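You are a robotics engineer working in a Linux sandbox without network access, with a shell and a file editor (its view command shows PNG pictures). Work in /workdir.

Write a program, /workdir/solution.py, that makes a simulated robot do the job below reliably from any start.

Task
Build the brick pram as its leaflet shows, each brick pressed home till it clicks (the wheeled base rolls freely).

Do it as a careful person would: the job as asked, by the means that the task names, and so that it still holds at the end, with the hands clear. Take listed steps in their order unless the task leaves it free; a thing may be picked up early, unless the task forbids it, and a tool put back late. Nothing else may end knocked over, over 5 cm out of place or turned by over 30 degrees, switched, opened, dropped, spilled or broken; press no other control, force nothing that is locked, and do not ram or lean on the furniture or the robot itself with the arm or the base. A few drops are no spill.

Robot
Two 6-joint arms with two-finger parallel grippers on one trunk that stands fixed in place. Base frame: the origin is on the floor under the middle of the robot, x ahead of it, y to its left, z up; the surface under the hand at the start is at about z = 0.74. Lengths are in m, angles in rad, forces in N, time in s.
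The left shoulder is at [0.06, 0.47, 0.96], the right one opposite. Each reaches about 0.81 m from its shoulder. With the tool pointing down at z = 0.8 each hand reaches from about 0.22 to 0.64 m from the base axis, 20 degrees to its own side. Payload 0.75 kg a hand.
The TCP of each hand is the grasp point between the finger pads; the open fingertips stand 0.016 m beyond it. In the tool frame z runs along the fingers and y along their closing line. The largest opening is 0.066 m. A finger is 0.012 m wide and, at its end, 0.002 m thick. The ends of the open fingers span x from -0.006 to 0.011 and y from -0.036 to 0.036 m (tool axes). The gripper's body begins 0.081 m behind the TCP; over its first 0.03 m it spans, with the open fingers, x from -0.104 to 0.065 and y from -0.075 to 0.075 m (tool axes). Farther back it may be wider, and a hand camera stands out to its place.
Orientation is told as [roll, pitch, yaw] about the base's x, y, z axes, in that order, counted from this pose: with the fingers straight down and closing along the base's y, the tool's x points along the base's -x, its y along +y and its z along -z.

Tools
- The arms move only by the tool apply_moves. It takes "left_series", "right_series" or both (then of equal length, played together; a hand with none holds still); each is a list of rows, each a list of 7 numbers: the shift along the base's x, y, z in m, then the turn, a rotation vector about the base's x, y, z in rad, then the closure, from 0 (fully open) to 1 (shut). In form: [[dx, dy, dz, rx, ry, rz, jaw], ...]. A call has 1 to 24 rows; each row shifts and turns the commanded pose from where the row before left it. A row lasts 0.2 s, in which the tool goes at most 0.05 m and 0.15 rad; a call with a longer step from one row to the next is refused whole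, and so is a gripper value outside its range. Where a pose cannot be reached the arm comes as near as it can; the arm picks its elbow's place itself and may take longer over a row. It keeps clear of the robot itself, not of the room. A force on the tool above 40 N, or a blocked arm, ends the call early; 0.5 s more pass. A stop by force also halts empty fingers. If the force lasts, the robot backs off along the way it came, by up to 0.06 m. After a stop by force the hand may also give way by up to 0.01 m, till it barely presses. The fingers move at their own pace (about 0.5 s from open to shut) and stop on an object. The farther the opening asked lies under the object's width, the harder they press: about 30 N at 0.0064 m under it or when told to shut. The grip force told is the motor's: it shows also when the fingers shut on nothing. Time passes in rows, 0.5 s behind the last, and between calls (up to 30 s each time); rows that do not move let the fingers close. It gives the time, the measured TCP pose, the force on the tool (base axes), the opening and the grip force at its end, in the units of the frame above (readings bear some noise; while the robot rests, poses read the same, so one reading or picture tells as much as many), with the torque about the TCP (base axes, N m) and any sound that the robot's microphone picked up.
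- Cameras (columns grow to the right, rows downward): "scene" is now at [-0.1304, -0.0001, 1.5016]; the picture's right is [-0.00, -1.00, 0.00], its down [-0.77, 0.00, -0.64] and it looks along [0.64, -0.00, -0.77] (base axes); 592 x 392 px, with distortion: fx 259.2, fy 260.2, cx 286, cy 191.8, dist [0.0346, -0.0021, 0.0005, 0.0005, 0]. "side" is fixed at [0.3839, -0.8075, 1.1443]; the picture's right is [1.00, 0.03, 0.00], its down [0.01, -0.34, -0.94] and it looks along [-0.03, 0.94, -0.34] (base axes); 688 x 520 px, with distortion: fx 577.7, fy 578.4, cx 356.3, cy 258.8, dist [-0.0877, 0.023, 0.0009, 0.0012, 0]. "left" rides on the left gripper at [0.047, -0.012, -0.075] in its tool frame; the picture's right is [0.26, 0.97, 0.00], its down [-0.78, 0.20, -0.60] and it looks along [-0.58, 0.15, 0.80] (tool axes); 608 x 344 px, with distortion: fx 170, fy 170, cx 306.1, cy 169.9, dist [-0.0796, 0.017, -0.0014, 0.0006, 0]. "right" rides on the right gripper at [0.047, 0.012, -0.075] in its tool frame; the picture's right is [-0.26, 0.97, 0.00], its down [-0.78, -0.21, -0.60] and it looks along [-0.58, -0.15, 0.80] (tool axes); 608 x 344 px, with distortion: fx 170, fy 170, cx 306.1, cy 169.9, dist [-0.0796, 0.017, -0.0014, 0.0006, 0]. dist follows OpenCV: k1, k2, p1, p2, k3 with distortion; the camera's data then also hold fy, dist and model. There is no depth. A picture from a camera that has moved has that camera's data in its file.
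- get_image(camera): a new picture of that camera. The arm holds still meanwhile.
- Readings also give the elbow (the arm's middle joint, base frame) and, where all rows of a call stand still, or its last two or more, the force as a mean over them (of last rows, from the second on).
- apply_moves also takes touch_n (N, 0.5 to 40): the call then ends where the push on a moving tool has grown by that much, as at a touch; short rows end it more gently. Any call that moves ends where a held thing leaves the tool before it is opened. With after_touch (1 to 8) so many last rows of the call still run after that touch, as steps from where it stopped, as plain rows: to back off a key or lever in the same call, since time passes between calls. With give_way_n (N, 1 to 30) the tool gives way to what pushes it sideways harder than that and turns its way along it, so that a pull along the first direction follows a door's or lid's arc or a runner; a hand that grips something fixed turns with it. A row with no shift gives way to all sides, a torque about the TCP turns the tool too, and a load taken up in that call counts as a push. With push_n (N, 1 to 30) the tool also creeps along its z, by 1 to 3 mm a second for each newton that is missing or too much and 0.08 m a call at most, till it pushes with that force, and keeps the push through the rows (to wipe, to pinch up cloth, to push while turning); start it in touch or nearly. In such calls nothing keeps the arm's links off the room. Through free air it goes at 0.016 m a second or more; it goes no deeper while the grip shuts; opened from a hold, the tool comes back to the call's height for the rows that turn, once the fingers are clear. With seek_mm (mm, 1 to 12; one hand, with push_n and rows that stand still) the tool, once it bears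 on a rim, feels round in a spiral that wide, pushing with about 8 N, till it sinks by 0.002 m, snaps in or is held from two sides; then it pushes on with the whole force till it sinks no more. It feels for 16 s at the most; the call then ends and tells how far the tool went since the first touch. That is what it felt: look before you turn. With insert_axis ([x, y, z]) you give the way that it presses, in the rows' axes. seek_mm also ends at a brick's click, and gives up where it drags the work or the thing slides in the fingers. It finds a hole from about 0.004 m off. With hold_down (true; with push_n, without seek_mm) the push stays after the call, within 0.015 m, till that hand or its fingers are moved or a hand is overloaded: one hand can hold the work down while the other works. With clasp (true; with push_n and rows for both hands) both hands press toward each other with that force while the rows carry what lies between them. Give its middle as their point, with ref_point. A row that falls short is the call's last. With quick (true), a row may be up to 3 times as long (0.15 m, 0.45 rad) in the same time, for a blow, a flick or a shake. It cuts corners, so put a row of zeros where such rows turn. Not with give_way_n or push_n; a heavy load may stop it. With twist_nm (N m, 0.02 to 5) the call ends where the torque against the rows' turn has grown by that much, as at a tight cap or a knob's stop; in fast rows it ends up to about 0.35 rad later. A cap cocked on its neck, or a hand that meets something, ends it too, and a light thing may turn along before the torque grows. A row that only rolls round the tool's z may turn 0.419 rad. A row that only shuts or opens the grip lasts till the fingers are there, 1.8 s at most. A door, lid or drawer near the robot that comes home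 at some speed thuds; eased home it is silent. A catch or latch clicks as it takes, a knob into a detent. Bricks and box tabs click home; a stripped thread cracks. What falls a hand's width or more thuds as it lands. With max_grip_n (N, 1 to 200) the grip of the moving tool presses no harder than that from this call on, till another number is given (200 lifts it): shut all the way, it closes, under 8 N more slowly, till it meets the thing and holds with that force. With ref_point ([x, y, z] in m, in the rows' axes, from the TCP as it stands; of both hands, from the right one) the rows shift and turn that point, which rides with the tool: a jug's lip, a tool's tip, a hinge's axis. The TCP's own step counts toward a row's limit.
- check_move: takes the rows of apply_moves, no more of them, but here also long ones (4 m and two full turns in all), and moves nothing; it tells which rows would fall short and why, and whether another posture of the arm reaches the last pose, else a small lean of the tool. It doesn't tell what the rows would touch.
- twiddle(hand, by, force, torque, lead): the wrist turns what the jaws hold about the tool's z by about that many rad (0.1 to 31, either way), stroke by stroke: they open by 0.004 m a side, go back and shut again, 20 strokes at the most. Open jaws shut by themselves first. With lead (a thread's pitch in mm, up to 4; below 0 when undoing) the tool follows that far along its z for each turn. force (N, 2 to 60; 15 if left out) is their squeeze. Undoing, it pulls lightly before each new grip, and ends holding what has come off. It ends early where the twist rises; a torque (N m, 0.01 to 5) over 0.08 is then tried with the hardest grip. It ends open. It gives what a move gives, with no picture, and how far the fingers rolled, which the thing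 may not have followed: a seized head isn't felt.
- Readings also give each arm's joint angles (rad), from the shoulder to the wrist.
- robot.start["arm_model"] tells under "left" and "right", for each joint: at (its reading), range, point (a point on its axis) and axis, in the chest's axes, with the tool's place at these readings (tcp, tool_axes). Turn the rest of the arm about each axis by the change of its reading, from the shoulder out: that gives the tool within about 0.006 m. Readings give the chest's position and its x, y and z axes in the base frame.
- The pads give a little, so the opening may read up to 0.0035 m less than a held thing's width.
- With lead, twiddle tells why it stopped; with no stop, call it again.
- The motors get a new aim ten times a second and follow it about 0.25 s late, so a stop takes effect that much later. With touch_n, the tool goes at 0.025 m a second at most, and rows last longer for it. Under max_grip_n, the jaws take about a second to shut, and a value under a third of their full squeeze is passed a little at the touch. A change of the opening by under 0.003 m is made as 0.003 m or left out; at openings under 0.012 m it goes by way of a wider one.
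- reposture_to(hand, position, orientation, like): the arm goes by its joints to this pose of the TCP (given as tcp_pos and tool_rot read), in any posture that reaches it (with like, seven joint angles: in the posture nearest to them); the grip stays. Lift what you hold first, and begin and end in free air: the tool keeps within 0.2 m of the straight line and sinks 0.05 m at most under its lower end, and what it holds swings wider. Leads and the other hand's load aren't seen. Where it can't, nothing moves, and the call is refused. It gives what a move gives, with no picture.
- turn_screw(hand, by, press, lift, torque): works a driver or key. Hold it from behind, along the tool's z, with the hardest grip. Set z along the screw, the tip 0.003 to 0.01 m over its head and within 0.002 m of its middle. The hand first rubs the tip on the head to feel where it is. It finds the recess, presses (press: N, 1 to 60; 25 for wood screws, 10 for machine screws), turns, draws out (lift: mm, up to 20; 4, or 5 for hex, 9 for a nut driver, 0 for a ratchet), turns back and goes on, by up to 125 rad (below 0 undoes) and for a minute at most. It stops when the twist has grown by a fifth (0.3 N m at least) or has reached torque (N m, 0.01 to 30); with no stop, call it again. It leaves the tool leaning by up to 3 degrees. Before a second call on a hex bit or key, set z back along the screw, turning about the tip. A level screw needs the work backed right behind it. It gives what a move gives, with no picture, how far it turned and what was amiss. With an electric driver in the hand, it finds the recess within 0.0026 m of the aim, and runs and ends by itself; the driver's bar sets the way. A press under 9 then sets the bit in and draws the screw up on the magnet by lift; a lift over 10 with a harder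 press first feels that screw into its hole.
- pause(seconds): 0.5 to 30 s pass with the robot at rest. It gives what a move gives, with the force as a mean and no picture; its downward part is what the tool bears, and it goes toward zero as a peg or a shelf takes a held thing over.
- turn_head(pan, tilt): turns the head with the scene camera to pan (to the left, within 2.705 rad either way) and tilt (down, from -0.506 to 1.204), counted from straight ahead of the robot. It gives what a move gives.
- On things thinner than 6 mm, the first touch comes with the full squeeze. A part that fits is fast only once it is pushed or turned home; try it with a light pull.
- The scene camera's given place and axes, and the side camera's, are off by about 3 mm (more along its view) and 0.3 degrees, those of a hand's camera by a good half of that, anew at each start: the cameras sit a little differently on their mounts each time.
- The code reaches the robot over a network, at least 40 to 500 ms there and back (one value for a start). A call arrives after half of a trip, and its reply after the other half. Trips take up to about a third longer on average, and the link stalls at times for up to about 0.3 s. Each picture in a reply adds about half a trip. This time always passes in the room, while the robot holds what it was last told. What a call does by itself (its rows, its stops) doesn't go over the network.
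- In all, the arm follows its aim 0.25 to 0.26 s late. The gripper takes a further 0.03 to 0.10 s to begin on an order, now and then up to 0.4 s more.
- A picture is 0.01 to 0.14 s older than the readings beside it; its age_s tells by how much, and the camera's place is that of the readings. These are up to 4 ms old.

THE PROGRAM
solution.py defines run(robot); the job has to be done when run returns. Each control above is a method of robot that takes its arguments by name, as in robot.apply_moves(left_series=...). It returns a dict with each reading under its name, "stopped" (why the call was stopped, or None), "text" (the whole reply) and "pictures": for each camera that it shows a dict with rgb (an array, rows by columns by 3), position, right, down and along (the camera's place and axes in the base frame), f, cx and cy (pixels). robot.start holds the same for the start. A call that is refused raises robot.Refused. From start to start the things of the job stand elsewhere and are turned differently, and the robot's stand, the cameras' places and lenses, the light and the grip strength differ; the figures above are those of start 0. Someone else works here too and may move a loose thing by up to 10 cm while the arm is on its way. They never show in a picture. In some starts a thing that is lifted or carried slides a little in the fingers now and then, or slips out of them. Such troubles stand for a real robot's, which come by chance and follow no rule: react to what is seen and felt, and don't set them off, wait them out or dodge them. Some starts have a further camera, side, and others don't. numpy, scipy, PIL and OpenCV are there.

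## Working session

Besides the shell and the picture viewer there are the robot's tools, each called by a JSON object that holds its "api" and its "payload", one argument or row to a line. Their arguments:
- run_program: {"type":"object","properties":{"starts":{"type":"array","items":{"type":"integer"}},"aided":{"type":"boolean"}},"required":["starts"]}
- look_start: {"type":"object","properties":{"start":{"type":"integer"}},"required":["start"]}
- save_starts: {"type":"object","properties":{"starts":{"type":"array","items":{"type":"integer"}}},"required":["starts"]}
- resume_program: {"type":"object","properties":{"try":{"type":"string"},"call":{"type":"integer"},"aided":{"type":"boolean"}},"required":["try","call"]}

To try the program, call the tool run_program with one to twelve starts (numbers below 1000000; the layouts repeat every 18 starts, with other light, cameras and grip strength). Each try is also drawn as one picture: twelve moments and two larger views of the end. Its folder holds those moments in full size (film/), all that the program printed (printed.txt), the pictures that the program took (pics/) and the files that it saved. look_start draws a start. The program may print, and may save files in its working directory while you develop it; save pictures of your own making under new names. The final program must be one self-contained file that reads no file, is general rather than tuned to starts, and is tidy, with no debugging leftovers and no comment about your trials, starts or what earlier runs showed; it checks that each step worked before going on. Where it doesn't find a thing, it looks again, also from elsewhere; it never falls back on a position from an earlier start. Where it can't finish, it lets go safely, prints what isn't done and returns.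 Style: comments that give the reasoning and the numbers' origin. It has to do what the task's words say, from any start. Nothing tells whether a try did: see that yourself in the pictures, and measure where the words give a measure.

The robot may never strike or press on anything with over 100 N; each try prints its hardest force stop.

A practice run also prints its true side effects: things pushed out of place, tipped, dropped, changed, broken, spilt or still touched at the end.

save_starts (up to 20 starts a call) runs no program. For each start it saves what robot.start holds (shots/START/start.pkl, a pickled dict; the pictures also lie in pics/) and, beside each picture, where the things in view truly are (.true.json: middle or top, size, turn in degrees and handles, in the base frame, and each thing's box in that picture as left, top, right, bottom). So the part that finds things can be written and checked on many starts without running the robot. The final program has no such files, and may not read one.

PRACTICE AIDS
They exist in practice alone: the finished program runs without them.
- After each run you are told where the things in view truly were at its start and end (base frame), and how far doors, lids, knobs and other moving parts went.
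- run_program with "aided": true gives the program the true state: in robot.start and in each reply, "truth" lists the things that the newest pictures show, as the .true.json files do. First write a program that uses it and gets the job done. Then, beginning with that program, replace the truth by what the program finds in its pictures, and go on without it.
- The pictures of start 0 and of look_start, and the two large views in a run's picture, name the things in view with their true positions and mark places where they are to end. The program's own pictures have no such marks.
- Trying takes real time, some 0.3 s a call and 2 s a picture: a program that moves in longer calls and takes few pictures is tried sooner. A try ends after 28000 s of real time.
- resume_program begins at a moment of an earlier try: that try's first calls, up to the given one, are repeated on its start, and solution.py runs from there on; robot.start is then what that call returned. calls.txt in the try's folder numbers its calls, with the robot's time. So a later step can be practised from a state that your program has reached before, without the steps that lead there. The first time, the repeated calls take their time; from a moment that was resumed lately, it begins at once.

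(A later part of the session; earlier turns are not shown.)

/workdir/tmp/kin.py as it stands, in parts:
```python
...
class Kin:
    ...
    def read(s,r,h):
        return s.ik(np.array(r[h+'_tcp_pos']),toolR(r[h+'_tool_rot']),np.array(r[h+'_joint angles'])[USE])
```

View /workdir/start0/pics/000_scene.png

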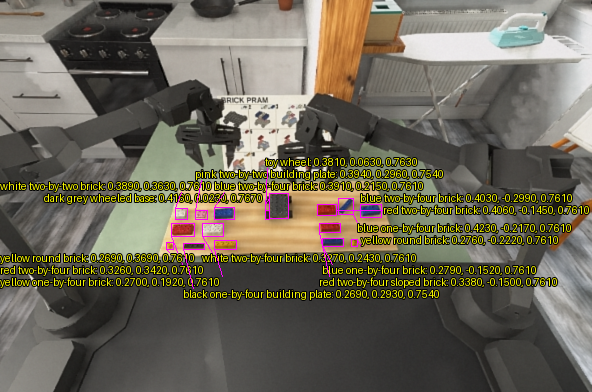

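View /workdir/start0/pics/000_side.png

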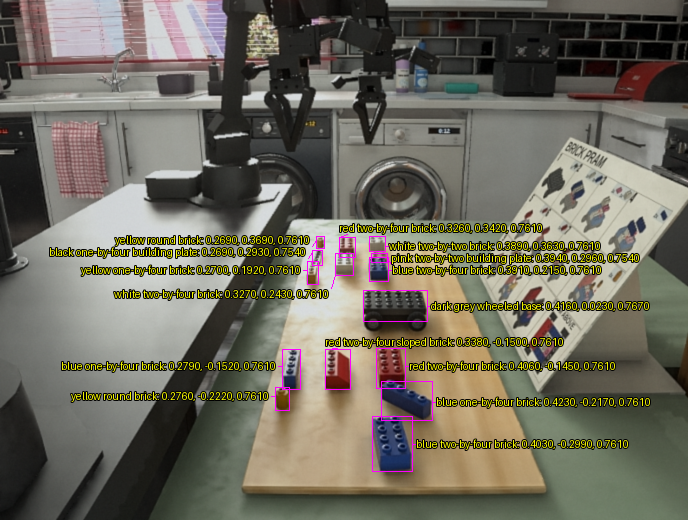

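```bash
cd /workdir; for r in 005_start0 006_start0 007_start0 010_start0; do echo == $r; cat runs/$r/solution.py; head -c 5000 runs/$r/printed.txt; done
```

```text
== 005_start0
import numpy as np, pickle, os, sys
from scipy.spatial.transform import Rotation as Rot
R0=np.diag([-1.,1,-1])
def toolR(rpy): return Rot.from_euler('xyz',rpy).as_matrix()@R0
def run(robot):
    st=robot.start
    cmd={h:[np.array(st[h+'_tcp_pos']),toolR(st[h+'_tool_rot'])] for h in('left','right')}
    log=[]
    def goto(h,p,R,jaw=0,hold=0,v=0.03,tag=''):
        p0,Ra=cmd[h]; rv=Rot.from_matrix(R@Ra.T).as_rotvec(); d=np.array(p)-p0
        n=int(max(1,np.ceil(max(np.linalg.norm(d)/v,np.linalg.norm(rv)/0.1))))
        rows=[list(d/n)+list(rv/n)+[jaw]]*n+[[0]*6+[jaw]]*hold
        for i in range(0,len(rows),24):
            r=robot.apply_moves(**{h+'_series':rows[i:i+24]})
        cmd[h]=[np.array(p,float),R]
        print(tag,'%.1f'%r['clock'],'cmd',np.round(np.array(p)*1e3,1),'err',np.round((np.array(r[h+'_tcp_pos'])-p)*1e3,1),r[h+'_tool_rot'],r[h+'_joint angles'],r[h+'_ft_force'])
        return r
    h='left'
    p=np.array([0.38,0.08,0.85])
    goto(h,p,R0)
    for i in range(4): goto(h,p,R0,tag='wait')
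    goto(h,p,R0,hold=10,tag='waitlong')
    for ax in range(3):
        for s in [1]*6+[-1]*6:
            p=p.copy(); p[ax]+=0.001*s
            goto(h,p,R0,tag='ax%d'%ax)
    for i in range(3):
        p=p-[0,0,0.01]; goto(h,p,R0,tag='down')
        goto(h,p,R0,tag='wait')
    for i in range(3):
        p=p+[0,0,0.01]; goto(h,p,R0,tag='up')
        goto(h,p,R0,tag='wait')
    r=robot.pause(seconds=3); print(r['text'])
    print(robot.check_move(left_series=[[0.3,0,0,0,0,0,0]]))
 2.2 cmd [380.  80. 850.] err [-2.8  4.7  2.2] [0.004, 0.003, 0.002] [0.881, 0.623, 0.0, 1.347, 0.0, 1.176, 0.883] [-4.0, 4.3, 0.6]
wait 3.3 cmd [380.  80. 850.] err [-2.2  3.5  1.5] [0.002, 0.002, 0.002] [0.883, 0.628, 0.0, 1.342, 0.0, 1.175, 0.885] [-3.6, 3.5, 0.2]
wait 4.4 cmd [380.  80. 850.] err [-2.1  3.2  1.6] [0.002, 0.0, 0.002] [0.883, 0.628, 0.0, 1.34, 0.0, 1.175, 0.885] [-2.4, 3.9, 0.0]
wait 5.5 cmd [380.  80. 850.] err [-2.   3.   1.6] [0.0, 0.0, 0.002] [0.883, 0.628, 0.0, 1.34, 0.0, 1.175, 0.885] [-2.8, 3.5, -0.3]
wait 6.6 cmd [380.  80. 850.] err [-1.9  2.5  1.5] [0.0, 0.0, 0.002] [0.883, 0.628, 0.0, 1.34, 0.0, 1.173, 0.885] [-2.2, 3.2, 0.7]
waitlong 9.8 cmd [380.  80. 850.] err [-1.8  2.   1.5] [0.0, 0.0, 0.002] [0.883, 0.63, 0.0, 1.339, 0.0, 1.173, 0.885] [-1.7, 1.8, 0.2]
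ax0 10.9 cmd [381.  80. 850.] err [-2.9  2.1  1.5] [0.0, -0.002, 0.002] [0.883, 0.63, 0.0, 1.339, 0.0, 1.173, 0.885] [-2.3, 2.5, 0.8]
ax0 11.9 cmd [382.  80. 850.] err [-3.7  1.9  1. ] [0.0, 0.0, 0.002] [0.883, 0.632, 0.0, 1.337, 0.0, 1.173, 0.885] [-2.8, 4.6, -0.7]
ax0 13.1 cmd [383.  80. 850.] err [-3.6  0.9  1.5] [-0.002, -0.004, 0.002] [0.883, 0.634, 0.0, 1.33, 0.0, 1.175, 0.885] [-3.0, 3.9, 0.5]
ax0 14.2 cmd [384.  80. 850.] err [-3.5  0.8  2.2] [-0.002, -0.004, 0.003] [0.881, 0.635, 0.0, 1.325, 0.0, 1.178, 0.883] [-4.7, 4.6, 0.2]
ax0 15.3 cmd [385.  80. 850.] err [-4.3  0.7  1.9] [-0.002, -0.002, 0.003] [0.881, 0.637, 0.0, 1.325, 0.0, 1.178, 0.883] [-3.4, 4.3, 0.2]
ax0 16.4 cmd [386.  80. 850.] err [-4.   1.7  1.8] [-0.002, -0.004, 0.002] [0.878, 0.637, 0.0, 1.323, 0.0, 1.178, 0.88] [-3.4, 3.9, 0.4]
ax0 17.5 cmd [385.  80. 850.] err [-2.8  1.7  1.8] [-0.002, -0.004, 0.002] [0.878, 0.637, 0.0, 1.323, 0.0, 1.178, 0.88] [0.1, 0.8, 0.5]
ax0 18.7 cmd [384.  80. 850.] err [-1.8  1.8  1.7] [-0.002, -0.004, 0.002] [0.878, 0.639, 0.0, 1.323, 0.0, 1.178, 0.88] [-1.6, 0.3, 0.8]
ax0 20.0 cmd [383.  80. 850.] err [-0.9  1.8  1.5] [-0.002, -0.002, 0.002] [0.878, 0.639, 0.0, 1.323, 0.0, 1.178, 0.88] [1.5, -0.3, 1.3]
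ax0 21.3 cmd [382.  80. 850.] err [-0.6  2.2  0.5] [0.0, 0.0, 0.002] [0.88, 0.639, 0.0, 1.326, 0.0, 1.178, 0.88] [1.7, -1.3, 0.5]
ax0 22.4 cmd [381.  80. 850.] err [-0.6  1.9  0.3] [0.002, 0.0, 0.002] [0.881, 0.639, 0.0, 1.326, 0.0, 1.178, 0.881] [2.3, -1.8, 1.1]
ax0 23.4 cmd [380.  80. 850.] err [-0.8  3.1 -2. ] [0.005, 0.003, 0.002] [0.881, 0.639, 0.0, 1.333, 0.0, 1.175, 0.883] [2.4, -2.6, 1.2]
ax1 24.6 cmd [380.  81. 850.] err [-1.7  3.  -3.3] [0.007, 0.005, 0.001] [0.881, 0.639, 0.0, 1.34, 0.0, 1.173, 0.883] [2.3, -1.9, 0.1]
ax1 25.7 cmd [380.  82. 850.] err [-2.4  2.9 -4.5] [0.008, 0.007, 0.002] [0.881, 0.639, 0.0, 1.346, 0.0, 1.169, 0.883] [2.1, -2.7, 0.9]
ax1 26.8 cmd [380.  83. 850.] err [-2.5  2.  -4.6] [0.008, 0.007, 0.002] [0.881, 0.639, 0.0, 1.346, 0.0, 1.169, 0.883] [2.4, -2.4, -0.1]
ax1 27.9 cmd [380.  84. 850.] err [-4.   3.1 -7.8] [0.014, 0.011, 0.002] [0.881, 0.639, 0.0, 1.358, 0.0, 1.164, 0.883] [2.8, -3.5, -1.4]
ax1 29.0 cmd [380.  85. 850.] err [-4.7  2.8 -8.8] [0.015, 0.012, 0.002] [0.881, 0.639, 0.0, 1.361, 0.0, 1.162, 0.883] [2.7, -4.0, -0.8]
ax1 30.1 cmd [380.  86. 850.] err [-3.9  3.3 -9.5] [0.015, 0.012, 0.002] [0.878, 0.637, 0.0, 1.365, 0.0, 1.161, 0.88] [3.3, -4.0, 0.1]
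ax1 31.2 cmd [380.  85. 850.] err [-3.9  4.5 -9.5] [0.015, 0.012, 0.002] [0.878, 0.637, 0.0, 1.365, 0.0, 1.159, 0.88] [0.9, -0.6, -0.7]
ax1 32.4 cmd [380.  84. 850.] err [-3.8  5.5 -9.2] [0.015, 0.012, 0.002] [0.878, 0.637, 0.0, 1.365, 0.0, 1.159, 0.88] [0.4, -0.9, -0.7]
ax1 33.6 cmd [380.  83. 850.] err [-3.8  6.4 -9.2] [0.015, 0.012, 0.002] [0.878, 0.637, 0.0, 1.365, 0.0, 1.161, 0.88] [-1.1, 2.0, -2.1]
ax1 34.7 cmd [380.  82. 850.] err [-3.2  6.3 -7.6] [0.012, 0.009, 0.002] [0.878, 0.637, 0.0, 1.36, 0.0, 1.162, 0.88] [-1.3, 3.2, -1.7]
ax1 35.9 cmd [380.  81. 850.] err [-2.6  6.4 -6.4] [0.011, 0.009, 0.002] [0.878, 0.635, 0.0, 1.356, 0.0, 1.164, 0.88] [-1.8, 2.8, -0.6]
ax1 36.9 cmd [380.  80. 850.] err [-2.2  6.1 -4.5] [0.009, 0.005, 0.001] [0.88, 0.635, 0.0, 1.349, 0.0, 1.168, 0.881] [-0.8, 3.2, -0.1]
ax2 38.1 cmd [380.  80. 851.] err [-2.2  5.9 -5.1] [0.009, 0.007, 0.002] [0.88, 0.635, 0.0, 1.347, 0.0, 1.169, 0.881] [-2.7, 3.5, -0.4]
ax2 39.2 cmd [380.  80. 852.] err [-2.1  5.5 -6. ] [0.009, 0.007, 0.002] [0.88, 0.635, 0.0, 1.347, 0.0, 1.171, 0.881] [-1.3, 3.7, -0.5]
ax2 40.4 cmd [380.  80. 853.] err [-2.2  5.7 -6.2] [0.01, 0.007, 0.002] [0.88, 0.635, 0.0, 1.346, 0.0, 1.173, 0.881] [-2.3, 3.2, -0.5]
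ax2 41.5 cmd [380.  80. 854.] err [-2.7  5.5 -7. ] [0.01, 0.007, 0.002] [0.881, 0.635, 0.0, 1.344, 0.0, 1.176, 0.883] [-1.6, 0.4, -0.9]
ax2 42.7 cmd [380.  80. 855.] err [-2.8  5.5 -7.6] [0.012, 0.009, 0.002] [0.881, 0.635, 0.0, 1.344, 0.0, 1.178, 0.883] [-1.7, 2.7, -1.4]
ax2 43.8 cmd [380.  80. 856.] err [-2.5  5.1 -7.5] [0.011, 0.007, 0.002] [0.881, 0.635, 0.0, 1.34, 0.0, 1.18, 0.883] [-1.6, 1.9, -1.2]
ax2 44.9 cmd [380.  80. 855.] err [-2.4  4.9 -6.2] [0.011, 0.007, 0.002] [0.881, 0.635, 0.0, 1.339, 0.0, 1.182, 0.883] [-0.9, 2== 006_start0
import sys,pickle; sys.path.insert(0,'/workdir/tmp')
from kin import *
def run(robot):
    st=robot.start; h='left'; k=Kin(st,h)
    log=[]
    cmd=[np.array(st[h+'_tcp_pos']),R0]
    def goq(q,jaw=0,hold=0,tag='',v=0.03,**kw):
        p,R,_,_=k.fk(q)
        p0,Ra=cmd; rv=logR(R@Ra.T); d=p-p0
        n=int(max(1,np.ceil(max(np.linalg.norm(d)/v,np.linalg.norm(rv)/0.1))))
        rows=[list(d/n)+list(rv/n)+[jaw]]*n+[[0]*6+[jaw]]*hold
        for i in range(0,len(rows),24):
            r=robot.apply_moves(**{h+'_series':rows[i:i+24]},**kw)
        cmd[:]=[p,R]
        log.append((tag,q.copy(),r))
        return r
    p=np.array([0.38,0.08,0.88])
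    r=robot.reposture_to(hand=h,position=list(p),orientation=[0,0,0]); print(r['text'])
    cmd[:]=[p,R0]
    q0=k.ik(p,R0,k.q0)
    goq(q0,hold=5)
    for j in range(6):
        step=[0.004,0.008,0.008,0.008,0.008,0.008][j]
        q=q0.copy()
        for s in [1]*6+[-1]*14+[1]*8:
            q[j]+=s*step; goq(q,tag='j%d'%j)
    # press on the board
    p=np.array([0.38,0.12,0.79]); q=k.ik(p,R0,q0); goq(q,jaw=1,hold=5)
    for i in range(14):
        p[2]-=0.006; q=k.ik(p,R0,q0); r=goq(q,jaw=1,hold=3,tag='press')
        print(p[2],r[h+'_tcp_pos'],r[h+'_tool_rot'],r[h+'_mean force'],r[h+'_moment'],r['stopped'])
        if r['stopped'] or r[h+'_mean force'][2]>28: break
    p[2]=0.85; goq(k.ik(p,R0,q0),jaw=1)
    pickle.dump((st,log),open('log.pkl','wb'))
clock: 1.4
left_tcp_pos: [0.3778, 0.085, 0.874]
left_tool_rot: [0.018, 0.014, -0.003]
left_ft_force: [-4.1, 4.5, 0.4]
left_moment: [0.06, 0.09, 0.0]
left_width: 0.0659
left_gripper_force: 0.0
left_joint angles: [0.881, 0.607, 0.0, 1.299, 0.0, 1.258, 0.876]
left_elbow: [0.2, 0.2998, 1.172]
right_tcp_pos: [0.2817, -0.0683, 1.048]
right_tool_rot: [-0.012, 0.007, 0.002]
right_ft_force: [-2.4, -4.3, -3.4]
right_moment: [0.08, -0.04, 0.01]
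right_width: 0.0659
right_gripper_force: 0.1
right_joint angles: [1.066, 0.367, 0.0, 1.107, 0.002, 1.682, 1.065]
right_elbow: [0.1389, -0.3269, 1.2191]
chest position: [0.0001, 0.0003, 0.96]
chest axes: [[1.0, 0.0, 0.0], [0.0, 1.0, 0.0], [0.0, 0.0, 1.0]]
head pan, tilt: [-0.002, 0.88]
0.784 [0.3765, 0.1218, 0.7806] [0.009, 0.007, 0.0] [-0.37, -0.26, 1.21] [0.06, 0.12, 0.04] None
0.778 [0.3767, 0.1216, 0.7748] [0.007, 0.007, 0.0] [-0.59, -0.12, 1.8] [0.08, 0.09, 0.07] None
0.772 [0.3765, 0.122, 0.7683] [0.009, 0.007, 0.0] [-0.27, -0.11, 1.44] [0.04, 0.08, 0.04] None
0.766 [0.3766, 0.1221, 0.766] [0.009, 0.008, -0.001] [-3.33, 3.26, 9.24] [0.12, 0.2, 0.01] None
0.76 [0.3775, 0.1214, 0.766] [0.005, 0.005, -0.004] [-6.04, 6.51, 19.68] [0.18, 0.35, -0.02] None
0.754 [0.3776, 0.1213, 0.7658] [0.005, 0.004, -0.006] [-11.63, 12.94, 25.53] [0.19, 0.38, -0.1] None
0.748 [0.3793, 0.1216, 0.7664] [0.003, 0.0, -0.005] [-13.94, 15.44, 33.05] [0.02, 0.03, -0.01] stopped in row 3 (left hand): the force on the tool passed its limit at 42 N (the readings are from after the stop); the commanded pose is now the measured one
== 007_start0
import sys,pickle,time; sys.path.insert(0,'/workdir/tmp')
from kin import *
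def run(robot):
    st=robot.start; H=('left','right'); k={h:Kin(st,h) for h in H}
    log=[]; cmd={}; q0={}
    t0=time.time()
    for h,p in (('left',[0.38,0.12,0.86]),('right',[0.44,-0.1,0.86])):
        r=robot.reposture_to(hand=h,position=p,orientation=[0,0,0])
        cmd[h]=[np.array(p),R0]; q0[h]=k[h].ik(np.array(p),R0,k[h].q0)
    def goq(dq,n=1,tag=''):
        kw={}
        for h in H:
            p,R,_,_=k[h].fk(q0[h]+dq)
            p0,Ra=cmd[h]; rv=logR(R@Ra.T); d=p-p0
            kw[h+'_series']=[list(d/n)+list(rv/n)+[0]]*n; cmd[h]=[p,R]
        r=robot.apply_moves(**kw)
        log.append((tag,dq.copy(),r))
    dq=np.zeros(6); goq(dq,5)
    for s in [1]*25+[-1]*25:
        dq=dq+s*0.0012*np.array([1,1,1,1,1,1]); goq(dq,tag='fine')
    for s in [1]*10+[-1]*10:
        dq=dq+s*0.008; goq(dq,n=8,tag='slow')
    print(time.time()-t0)
    pickle.dump((st,log,q0),open('log.pkl','wb'))
76.05580186843872
== 010_start0
import sys; sys.path.insert(0,'/workdir/tmp')
from arm import *
def run(robot):
    st=robot.start
    print(st.keys())
    def rep(r):
        print([l for l in r['text'].split('\n') if not l.startswith(('right','chest','head','left_j','left_e','left j'))])
        print([(t['name'],show(t)) for t in r['truth'] if abs(t['centre'][1])<0.05])
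    rep(st)
    r=robot.apply_moves(left_series=[[0]*6+[1]]*5,push_n=20,seek_mm=3); rep(r)
    robot.get_image(camera='left');robot.get_image(camera='side')
    r=robot.apply_moves(left_series=[[0]*6+[1]]*5); rep(r)
dict_keys(['stopped', 'text', 'clock', 'left_tcp_pos', 'left_tool_rot', 'left_ft_force', 'left_mean force', 'left_moment', 'left_width', 'left_gripper_force', 'left_joint angles', 'left_elbow', 'right_tcp_pos', 'right_tool_rot', 'right_ft_force', 'right_mean force', 'right_moment', 'right_width', 'right_gripper_force', 'right_joint angles', 'right_elbow', "left joints allow a turn about the tool's z of", 'chest position', 'chest axes', 'head pan, tilt', 'truth', 'pictures', 'arm_model'])
['clock: 58.0', 'left_tcp_pos: [0.4148, 0.0206, 0.816]', 'left_tool_rot: [-0.01, -0.005, 1.585]', 'left_ft_force: [2.1, -3.6, -1.1]', 'left_mean force: [2.09, -3.14, -1.37]', 'left_moment: [0.07, 0.06, -0.03]', 'left_width: 0.0308', 'left_gripper_force: 29.9']
[('dark grey wheeled base', ([0.416, 0.023, 0.767], 2.0, 0)), ('blue two-by-four brick', ([0.416, 0.022, 0.803], 92.0, 2)), ('toy wheel', ([0.45, -0.016, 0.763], None, None))]
['clock: 68.0', 'left_tcp_pos: [0.4285, 0.0152, 0.8104]', 'left_tool_rot: [-0.044, 0.032, 1.59]', 'left_ft_force: [-3.7, 7.2, 9.0]', 'left_mean force: [0.82, -0.39, 8.33]', 'left_moment: [-0.13, 0.12, -0.03]', 'left_width: 0.0304', 'left_gripper_force: 30.1', 'the left tool went since the first touch: [0.0074, -0.0001, -0.0008]']
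[('dark grey wheeled base', ([0.426, 0.024, 0.767], 2.0, 0)), ('blue two-by-four brick', ([0.431, 0.016, 0.798], 91.0, 4)), ('toy wheel', ([0.46, -0.016, 0.763], None, None))]
['clock: 71.2', 'left_tcp_pos: [0.4283, 0.0148, 0.8104]', 'left_tool_rot: [-0.044, 0.032, 1.59]', 'left_ft_force: [-2.6, 7.0, 10.1]', 'left_mean force: [-2.66, 6.41, 9.47]', 'left_moment: [-0.12, 0.14, -0.04]', 'left_width: 0.0304', 'left_gripper_force: 30.1']
[('dark grey wheeled base', ([0.426, 0.024, 0.767], 2.0, 0)), ('blue two-by-four brick', ([0.43, 0.016, 0.798], 91.0, 4)), ('toy wheel', ([0.46, -0.016, 0.763], None, None))]
```

```bash
cd /workdir; cat > tmp/an.py <<'E'
import sys,pickle; sys.path.insert(0,'/workdir/tmp')
from kin import *
np.set_printoptions(precision=1,suppress=True,linewidth=200)
st,log,q0=pickle.load(open('runs/007_start0/log.pkl','rb'))
k={h:Kin(st,h) for h in q0}
for tag,dq,r in log:
    print(tag,'%5.1f'%(dq[0]*1e3),*[' '.join('%6.1f'%x for x in (k[h].read(r,h)-q0[h])*1e3)+' |' for h in q0],'%.1f'%r['clock'])
E
python3 tmp/an.py
```

```text
   0.0   -3.1    8.5   -1.8   -0.9    7.6   -0.8 |    2.7    5.1    1.1   -1.6    5.1    7.1 | 5.0
fine   1.2   -1.3    9.1    2.7   -0.7    3.9    3.0 |    2.7    4.6    3.7   -1.5    0.1    6.1 | 6.2
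fine   2.4    1.8    8.5    7.1   -0.7    0.1    4.0 |    2.9    6.5    7.5    2.9   -1.3    7.0 | 7.5
fine   3.6    0.6    9.6    7.0    7.2    0.1    2.4 |    2.9   10.5    8.4    3.5    4.5    6.7 | 8.6
fine   4.8    2.2   10.3    6.8    5.7    1.0    3.6 |    3.0   11.2    9.9    3.5    5.1    6.8 | 9.9
fine   6.0    5.2   14.2    8.9    5.4    2.8    5.6 |    3.5   10.0   14.9    2.1   -0.1    7.8 | 11.1
fine   7.2    5.2   14.6   13.3    5.7    2.3    5.5 |    3.3   11.2   14.5    8.7   -0.2    5.5 | 12.1
fine   8.4    6.5   13.1   16.4   10.6    1.9    6.5 |    3.3   11.4   17.8    7.9    2.7    5.7 | 13.2
fine   9.6    7.6   14.8   14.1   10.7    5.2    6.6 |    5.5   13.4   17.6    8.0    3.7    7.9 | 14.3
fine  10.8    8.7   14.7   16.5   10.5   10.8    7.7 |    8.3   14.1   20.6    8.8    6.3   10.3 | 15.4
fine  12.0   10.6   15.6   17.2   10.6   10.6    8.5 |   11.0   17.7   19.4    8.2    7.5   13.0 | 16.5
fine  13.2   12.7   15.5   21.4   10.7    6.4   10.4 |   11.4   22.7   17.3   13.5    9.5   13.7 | 17.6
fine  14.4   14.4   21.1   20.4   10.6   11.0   11.0 |   11.9   22.8   17.4   13.5    9.2   14.2 | 18.8
fine  15.6   14.4   21.4   21.1   14.8   10.5   14.2 |   14.5   26.1   17.4   13.0   20.7   16.7 | 20.1
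fine  16.8   14.3   21.1   25.6   16.8   10.4   15.0 |   15.3   27.6   15.7   13.0   20.9   17.5 | 21.3
fine  18.0   14.5   20.7   27.9   20.8    9.0   14.4 |   17.3   28.6   15.8   14.6   18.3   19.0 | 22.5
fine  19.2   16.3   25.1   27.6   20.2   14.8   17.2 |   17.4   30.1   20.6   17.6   19.2   18.0 | 23.6
fine  20.4   16.6   25.9   27.0   20.3   16.0   17.4 |   17.3   30.9   24.8   18.4   16.3   17.5 | 24.8
fine  21.6   18.8   25.8   29.5   18.9   15.1   19.1 |   19.0   31.6   24.6   22.9   21.4   17.7 | 26.0
fine  22.8   19.8   28.7   31.4   21.3   18.7   19.7 |   21.2   31.5   24.5   21.6   23.0   20.1 | 27.1
fine  24.0   23.2   29.7   30.7   20.1   19.7   23.6 |   21.7   30.1   30.3   21.7   18.6   20.6 | 28.2
fine  25.2   23.3   30.5   29.8   24.2   20.4   22.8 |   22.2   31.5   30.0   25.5   20.9   19.9 | 29.3
fine  26.4   23.5   31.0   31.1   24.8   24.1   24.6 |   23.4   34.8   29.0   25.6   28.5   20.6 | 30.4
fine  27.6   24.6   33.5   30.2   25.1   25.3   25.4 |   24.9   34.2   30.5   25.8   27.5   22.0 | 31.6
fine  28.8   27.0   36.4   32.1   25.3   28.3   27.3 |   26.5   36.7   28.2   26.0   30.2   23.4 | 32.8
fine  30.0   28.4   35.4   34.7   25.4   26.7   28.7 |   27.3   39.6   32.8   26.2   29.7   23.7 | 34.0
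fine  28.8   28.5   36.8   33.0   25.7   29.7   28.5 |   27.8   42.4   29.4   26.3   33.1   24.1 | 35.3
fine  27.6   28.1   36.4   34.3   28.5   25.8   27.0 |   28.1   41.0   32.3   26.2   25.9   24.6 | 36.4
fine  26.4   28.3   37.4   32.9   28.7   29.1   27.0 |   27.9   41.9   30.9   26.2   29.3   24.4 | 37.5
fine  25.2   25.4   37.7   31.3   28.9   23.9   26.3 |   26.9   43.3   25.2   26.1   30.8   23.5 | 38.7
fine  24.0   25.1   37.9   31.5   28.9   23.6   26.0 |   25.0   43.2   25.3   25.9   30.8   21.7 | 39.8
fine  22.8   22.4   37.6   32.0   28.7   23.5   24.3 |   24.3   42.9   26.3   21.9   24.0   20.4 | 41.0
fine  21.6   22.2   38.2   30.1   21.1   21.7   24.6 |   24.5   42.8   26.2   20.5   25.6   21.1 | 42.0
fine  20.4   22.4   38.0   30.4   20.1   20.9   23.3 |   23.6   44.0   20.9   21.1   23.2   20.3 | 43.1
fine  19.2   21.7   37.9   29.0   21.3   21.0   20.2 |   22.3   43.6   22.0   22.2   21.2   16.7 | 44.2
fine  18.0   21.4   37.7   26.1   19.4   20.0   20.9 |   19.3   43.1   23.2   22.1   20.5   15.7 | 45.4
fine  16.8   19.8   37.3   22.2   17.0   13.1   21.9 |   18.7   42.1   24.5   21.3   16.7   14.5 | 46.7
fine  15.6   18.2   38.2   21.1   17.3   19.1   21.0 |   16.2   43.0   23.2   21.1   17.1   12.9 | 47.8
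fine  14.4   17.3   38.8   19.6   16.7   12.9   20.5 |   16.7   42.3   23.9   16.0   10.9   14.3 | 48.9
fine  13.2   15.4   38.2   20.2   16.6   12.9   18.7 |   16.1   42.4   23.3   15.9   11.4   13.6 | 50.0
fine  12.0   14.2   36.4   23.2   15.7    8.9   10.0 |   13.6   42.6   20.7   14.3   13.7   12.7 | 51.1
fine  10.8   13.9   36.5   22.3   15.7    9.7    9.7 |   13.4   42.9   19.6   12.7   11.7   12.1 | 52.2
fine   9.6   12.8   36.0   18.8   12.3   11.0   10.2 |   10.6   42.2   18.3   11.1   12.3   10.8 | 53.3
fine   8.4   11.2   37.4   14.4    8.6   11.5    7.3 |    9.2   41.4   17.7    9.6   11.0   10.1 | 54.4
fine   7.2   11.8   36.2   15.6    6.3    9.5   10.0 |    7.8   42.1   16.1    8.7    9.7    8.9 | 55.5
fine   6.0   10.4   35.3   14.8    6.0    8.3    8.9 |    7.5   42.8   13.8    8.7   11.3    8.7 | 56.6
fine   4.8    4.9   35.5   13.4    8.8    9.5    2.1 |    4.9   40.4   13.4    8.6    8.5    6.3 | 57.7
fine   3.6    4.6   35.2   11.3    8.4    4.8    2.2 |    3.2   41.3   10.4    9.9   10.6    4.2 | 58.7
fine   2.4    3.0   34.4   12.6    8.2    1.4    0.7 |    3.3   40.4   11.8    6.3    3.7    5.6 | 59.9
fine   1.2    1.9   34.7    9.4    3.2    3.2   -0.1 |    1.7   41.2    8.1    6.3    6.6    6.0 | 61.0
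fine   0.0    2.9   34.3    8.5    0.6   -1.7    2.2 |    0.6   39.2    9.9    1.5    2.5   -0.5 | 62.1
slow   8.0    6.2   33.1   12.3    6.0    3.8    4.9 |    6.1   38.9    9.3    7.6    6.4    3.0 | 64.6
slow  16.0   14.2   33.7   12.8   12.3   12.2   17.9 |   11.0   37.5   19.2   16.6    8.3   13.9 | 67.2
slow  24.0   21.9   33.9   20.5   21.7   24.2   24.8 |   20.4   37.5   21.4   21.8   20.1   21.3 | 69.7
slow  32.0   28.1   37.3   33.1   31.7   30.7   30.4 |   28.5   40.3   30.7   30.9   29.6   25.7 | 72.2
slow  40.0   36.5   49.3   40.4   37.9   38.5   36.1 |   36.3   49.0   41.0   36.9   38.2   41.9 | 74.8
slow  48.0   45.8   55.7   45.9   45.2   47.6   49.5 |   43.2   55.8   46.5   45.5   47.2   46.5 | 77.4
slow  56.0   54.0   63.1   50.4   49.9   55.5   54.9 |   52.3   58.5   62.8   53.2   49.4   52.0 | 79.9
slow  64.0   60.3   69.5   59.6   62.5   63.7   63.9 |   60.0   71.2   65.8   63.9   60.2   60.7 | 82.4
slow  72.0   65.7   74.2   72.2   71.3   67.9   69.5 |   70.7   75.6   77.3   68.9   62.4   71.3 | 84.9
slow  80.0   75.2   86.1   77.5   76.5   80.0   82.6 |   78.0   85.8   77.8   76.3   75.7   84.2 | 87.5
slow  72.0   73.2   88.0   72.4   70.3   77.2   77.4 |   73.5   88.9   76.5   77.1   73.5   78.5 | 90.0
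slow  64.0   63.9   87.4   69.4   65.3   66.1   69.0 |   65.8   89.1   67.7   67.8   67.7   72.7 | 92.5
slow  56.0   56.7   87.2   61.1   55.2   61.8   59.3 |   58.3   88.1   65.7   58.0   56.3   62.9 | 95.1
slow  48.0   51.4   85.4   49.5   48.4   49.2   54.9 |   47.5   87.9   49.6   51.7   53.3   45.5 | 97.5
slow  40.0   40.3   85.9   45.7   44.2   46.8   43.4 |   41.3   86.8   44.0   42.6   43.6   42.7 | 100.0
slow  32.0   34.0   78.9   35.6   34.4   36.0   33.2 |   31.3   86.8   30.9   36.7   39.5   36.3 | 102.5
slow  24.0   26.6   69.7   28.0   24.6   28.1   30.3 |   26.5   74.9   24.1   24.4   27.9   22.7 | 105.0
slow  16.0   18.1   59.6   21.4   17.3   18.5   18.7 |   18.3   68.6   22.2   19.5   20.0   16.0 | 107.6
slow   8.0   10.2   50.5   12.1   10.9   11.9    5.9 |    9.3   59.5   16.1   10.2   10.6    8.2 | 110.2
slow   0.0    3.5   42.6    9.1    1.4    3.4    2.1 |    4.1   52.1   10.4   -0.5    4.0    6.2 | 112.7
```

```bash
cd /workdir; python3 - <<'E'
import re
s=open('tmp/vis.py').read()
s=re.sub(r"D=dict\(gap.*\n","D=dict(gap=0.00026,brick=0.0192,plate=0.0064,sr=0.00469,hr=0.00256,sh=0.00413,deck=0.00996,wx=0.03293,wy=0.0339,ww=0.0122,wr=0.0137,wz=0.0179,lip=0.0062,sl=0.00013,rr=0.00762,bx=-0.00024,by=0.)\n",s)
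open('tmp/vis.py','w').write(s)
E
cat > solution.py <<'E'
import sys,pickle,time; sys.path.insert(0,'/workdir/tmp')
from kin import *
np.set_printoptions(precision=1,suppress=True,linewidth=200)
def run(robot):
    st=robot.start; H=('left','right'); k={h:Kin(st,h) for h in H}
    log=[]
    for h,p in (('left',[0.40,0.06,0.84]),('right',[0.40,-0.16,0.84])):
        r=robot.reposture_to(hand=h,position=p,orientation=[0,0,0])
    def call(tag,rows,both=True,**kw):
        kw['left_series']=rows
        if both: kw['right_series']=rows
        r=robot.apply_moves(**kw); log.append((tag,r))
        print('%-8s'%tag,*[' '.join('%6.1f'%x for x in np.r_[(k[h].read(r,h)*1e3)%100,np.array(r[h+'_tcp_pos'])*1e3])+' |' for h in H],'%.1f'%r['clock'])
    Z=[0]*7
    for i in range(4): call('zero',[Z]*8)
    for i in range(4): call('zero1',[Z])
    for i in range(8): call('tiny',[[1e-6*(-1)**i,0,0,0,0,0,0]])
    for i in range(8): call('0.1',[[1e-4*(-1)**i,0,0,0,0,0,0]])
    for i in range(8): call('0.1hold',[[1e-4*(-1)**i,0,0,0,0,0,0]]+[Z]*4)
    for i in range(8): call('leftonly',[[1e-4*(-1)**i,0,0,0,0,0,0]],both=False)
    for i in range(8): call('touch',[[1e-4*(-1)**i,0,0,0,0,0,0]],touch_n=30)
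    for i in range(8): call('quick',[[1e-4*(-1)**i,0,0,0,0,0,0]],quick=True)
    for i in range(8): call('long',[[1e-5*(-1)**i,0,0,0,0,0,0]]*10)
    for i in range(8): call('z',[[0,0,1e-4*(-1)**i,0,0,0,0]])
    for i in range(4): call('zero',[Z]*8)
    pickle.dump((st,log),open('log.pkl','wb'))
E
```

```text
(no output)
```

{"api": "run_program", "payload": {
  "starts": [0]
}}

```text
start 0: the program ran to its end; ended at 121 s after 78 calls; force stops 0; side effects: none; picture: runs/012_start0/film.png
truly, at the start (base frame, m): dark grey wheeled base middle [0.416, 0.023, 0.767], turned 2.0 degrees; blue two-by-four brick middle [0.403, -0.299, 0.761], turned 98.0 degrees; white two-by-four brick middle [0.327, 0.243, 0.761], turned 92.0 degrees; blue two-by-four brick middle [0.391, 0.215, 0.761], turned 94.0 degrees; white two-by-two brick middle [0.389, 0.363, 0.761], turned 95.0 degrees; pink two-by-two building plate middle [0.394, 0.296, 0.754], turned 87.0 degrees; blue one-by-four brick middle [0.423, -0.217, 0.761], turned 138.0 degrees; blue one-by-four brick middle [0.279, -0.152, 0.761], turned 92.0 degrees; red two-by-four brick middle [0.406, -0.145, 0.761], turned 93.0 degrees; red two-by-four brick middle [0.326, 0.342, 0.761], turned 93.0 degrees; red two-by-four sloped brick middle [0.338, -0.15, 0.761], turned 3.0 degrees; yellow round brick middle [0.269, 0.369, 0.761], turned -90.0 degrees; yellow round brick middle [0.276, -0.222, 0.761], turned 115.0 degrees; yellow one-by-four brick middle [0.27, 0.192, 0.761], turned 92.0 degrees; black one-by-four building plate middle [0.269, 0.293, 0.754], turned -90.0 degrees; toy wheel middle [0.381, 0.063, 0.763], turned to 0.0 degrees (shut 0.0, open 360.0)
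truly, at the end (base frame, m): dark grey wheeled base middle [0.416, 0.023, 0.767], turned 2.0 degrees; blue two-by-four brick middle [0.403, -0.299, 0.761], turned 98.0 degrees; white two-by-four brick middle [0.327, 0.243, 0.761], turned 92.0 degrees; blue two-by-four brick middle [0.391, 0.215, 0.761], turned 94.0 degrees; white two-by-two brick middle [0.389, 0.363, 0.761], turned 95.0 degrees; pink two-by-two building plate middle [0.394, 0.296, 0.754], turned 87.0 degrees; blue one-by-four brick middle [0.423, -0.217, 0.761], turned 138.0 degrees; blue one-by-four brick middle [0.279, -0.152, 0.761], turned 92.0 degrees; red two-by-four brick middle [0.406, -0.145, 0.761], turned 93.0 degrees; red two-by-four brick middle [0.326, 0.342, 0.761], turned 93.0 degrees; red two-by-four sloped brick middle [0.338, -0.15, 0.761], turned 3.0 degrees; yellow round brick middle [0.269, 0.369, 0.761], turned -90.0 degrees; yellow round brick middle [0.276, -0.222, 0.761], turned 115.0 degrees; yellow one-by-four brick middle [0.27, 0.192, 0.761], turned 92.0 degrees; black one-by-four building plate middle [0.269, 0.293, 0.754], turned -90.0 degrees; toy wheel middle [0.381, 0.063, 0.763], turned to 0.0 degrees (shut 0.0, open 360.0)
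truly, parts that move: toy wheel turns from 0 (shut) to 360 (open) degrees: 0 at the start, 0 to 0 on the way, 0 at the end
1.5   39.5  397.2 -163.2  831.6 | 87.5
long       78.2   72.2   57.5    2.6   31.9   74.5  397.5   63.0  828.3 |   36.1   34.5   85.9    4.5   43.2   38.0  397.2 -163.3  831.5 | 90.5
long       78.2   72.4   57.6    2.6   31.7   74.5  397.5   63.0  828.2 |   36.1   34.5   85.9    4.5   43.2   38.0  397.2 -163.3  831.5 | 93.4
long       78.5   73.4   56.1    1.3   33.7   75.3  397.5   63.1  828.1 |   36.1   34.6   85.9    4.5   43.0   38.0  397.2 -163.3  831.4 | 96.4
long       78.5   73.4   56.1    1.3   33.7   75.3  397.5   63.1  828.1 |   36.1   34.6   85.9    4.5   43.0   38.0  397.2 -163.3  831.4 | 99.3
long       78.5   73.5   56.2    1.3   33.5   75.3  397.5   63.1  828.0 |   36.1   34.8   86.0    4.5   42.7   38.0  397.2 -163.3  831.3 | 102.2
z          78.5   73.5   56.2    1.3   33.5   75.3  397.5   63.1  828.0 |   36.1   34.8   86.0    4.5   42.7   38.0  397.2 -163.3  831.3 | 103.3
z          78.5   73.7   56.3    1.3   33.3   75.3  397.5   63.1  827.9 |   36.1   34.6   85.9    4.5   43.0   38.0  397.2 -163.3  831.4 | 104.5
z          78.5   73.7   56.3    1.3   33.3   75.3  397.5   63.1  827.9 |   36.9   34.2   86.3    3.0   41.6   39.5  397.3 -163.1  831.5 | 105.6
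z          78.5   73.7   56.3    1.3   33.3   75.3  397.5   63.1  827.9 |   36.2   33.8   86.9    4.7   40.0   38.1  397.4 -163.0  831.5 | 106.7
z          78.5   73.7   56.3    1.3   33.3   75.3  397.5   63.1  827.9 |   36.2   33.8   86.9    4.7   40.0   38.1  397.4 -163.0  831.5 | 107.8
z          78.5   73.7   56.3    1.3   33.3   75.3  397.5   63.1  827.9 |   36.2   34.1   86.2    4.7   40.5   38.1  397.5 -162.9  831.6 | 108.9
z          78.7   73.7   55.5    1.3   34.0   75.4  397.5   63.0  828.1 |   36.2   34.1   86.2    4.7   40.5   38.1  397.5 -162.9  831.6 | 109.9
z          78.7   73.3   56.6    1.3   33.3   75.4  397.4   63.1  828.0 |   36.2   34.2   86.2    4.7   40.3   38.1  397.5 -162.9  831.5 | 111.1
zero       78.4   72.5   59.6    1.3   31.1   75.1  397.3   63.5  827.6 |   36.4   34.0   86.6    4.7   40.1   38.2  397.4 -162.9  831.5 | 113.6
zero       78.2   73.7   58.5    1.5   33.9   74.8  397.1   63.8  827.3 |   36.4   34.2   86.7    4.7   39.9   38.2  397.4 -162.9  831.4 | 116.1
zero       78.2   73.3   59.5    1.5   33.2   74.8  397.0   63.9  827.2 |   36.6   34.4   86.3    4.7   40.0   38.4  397.4 -162.8  831.4 | 118.7
zero       78.1   73.0   60.1    1.5   33.0   74.7  397.0   64.0  827.2 |   37.3   34.9   85.3    3.0   41.8   40.0  397.3 -162.8  831.4 | 121.1
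```

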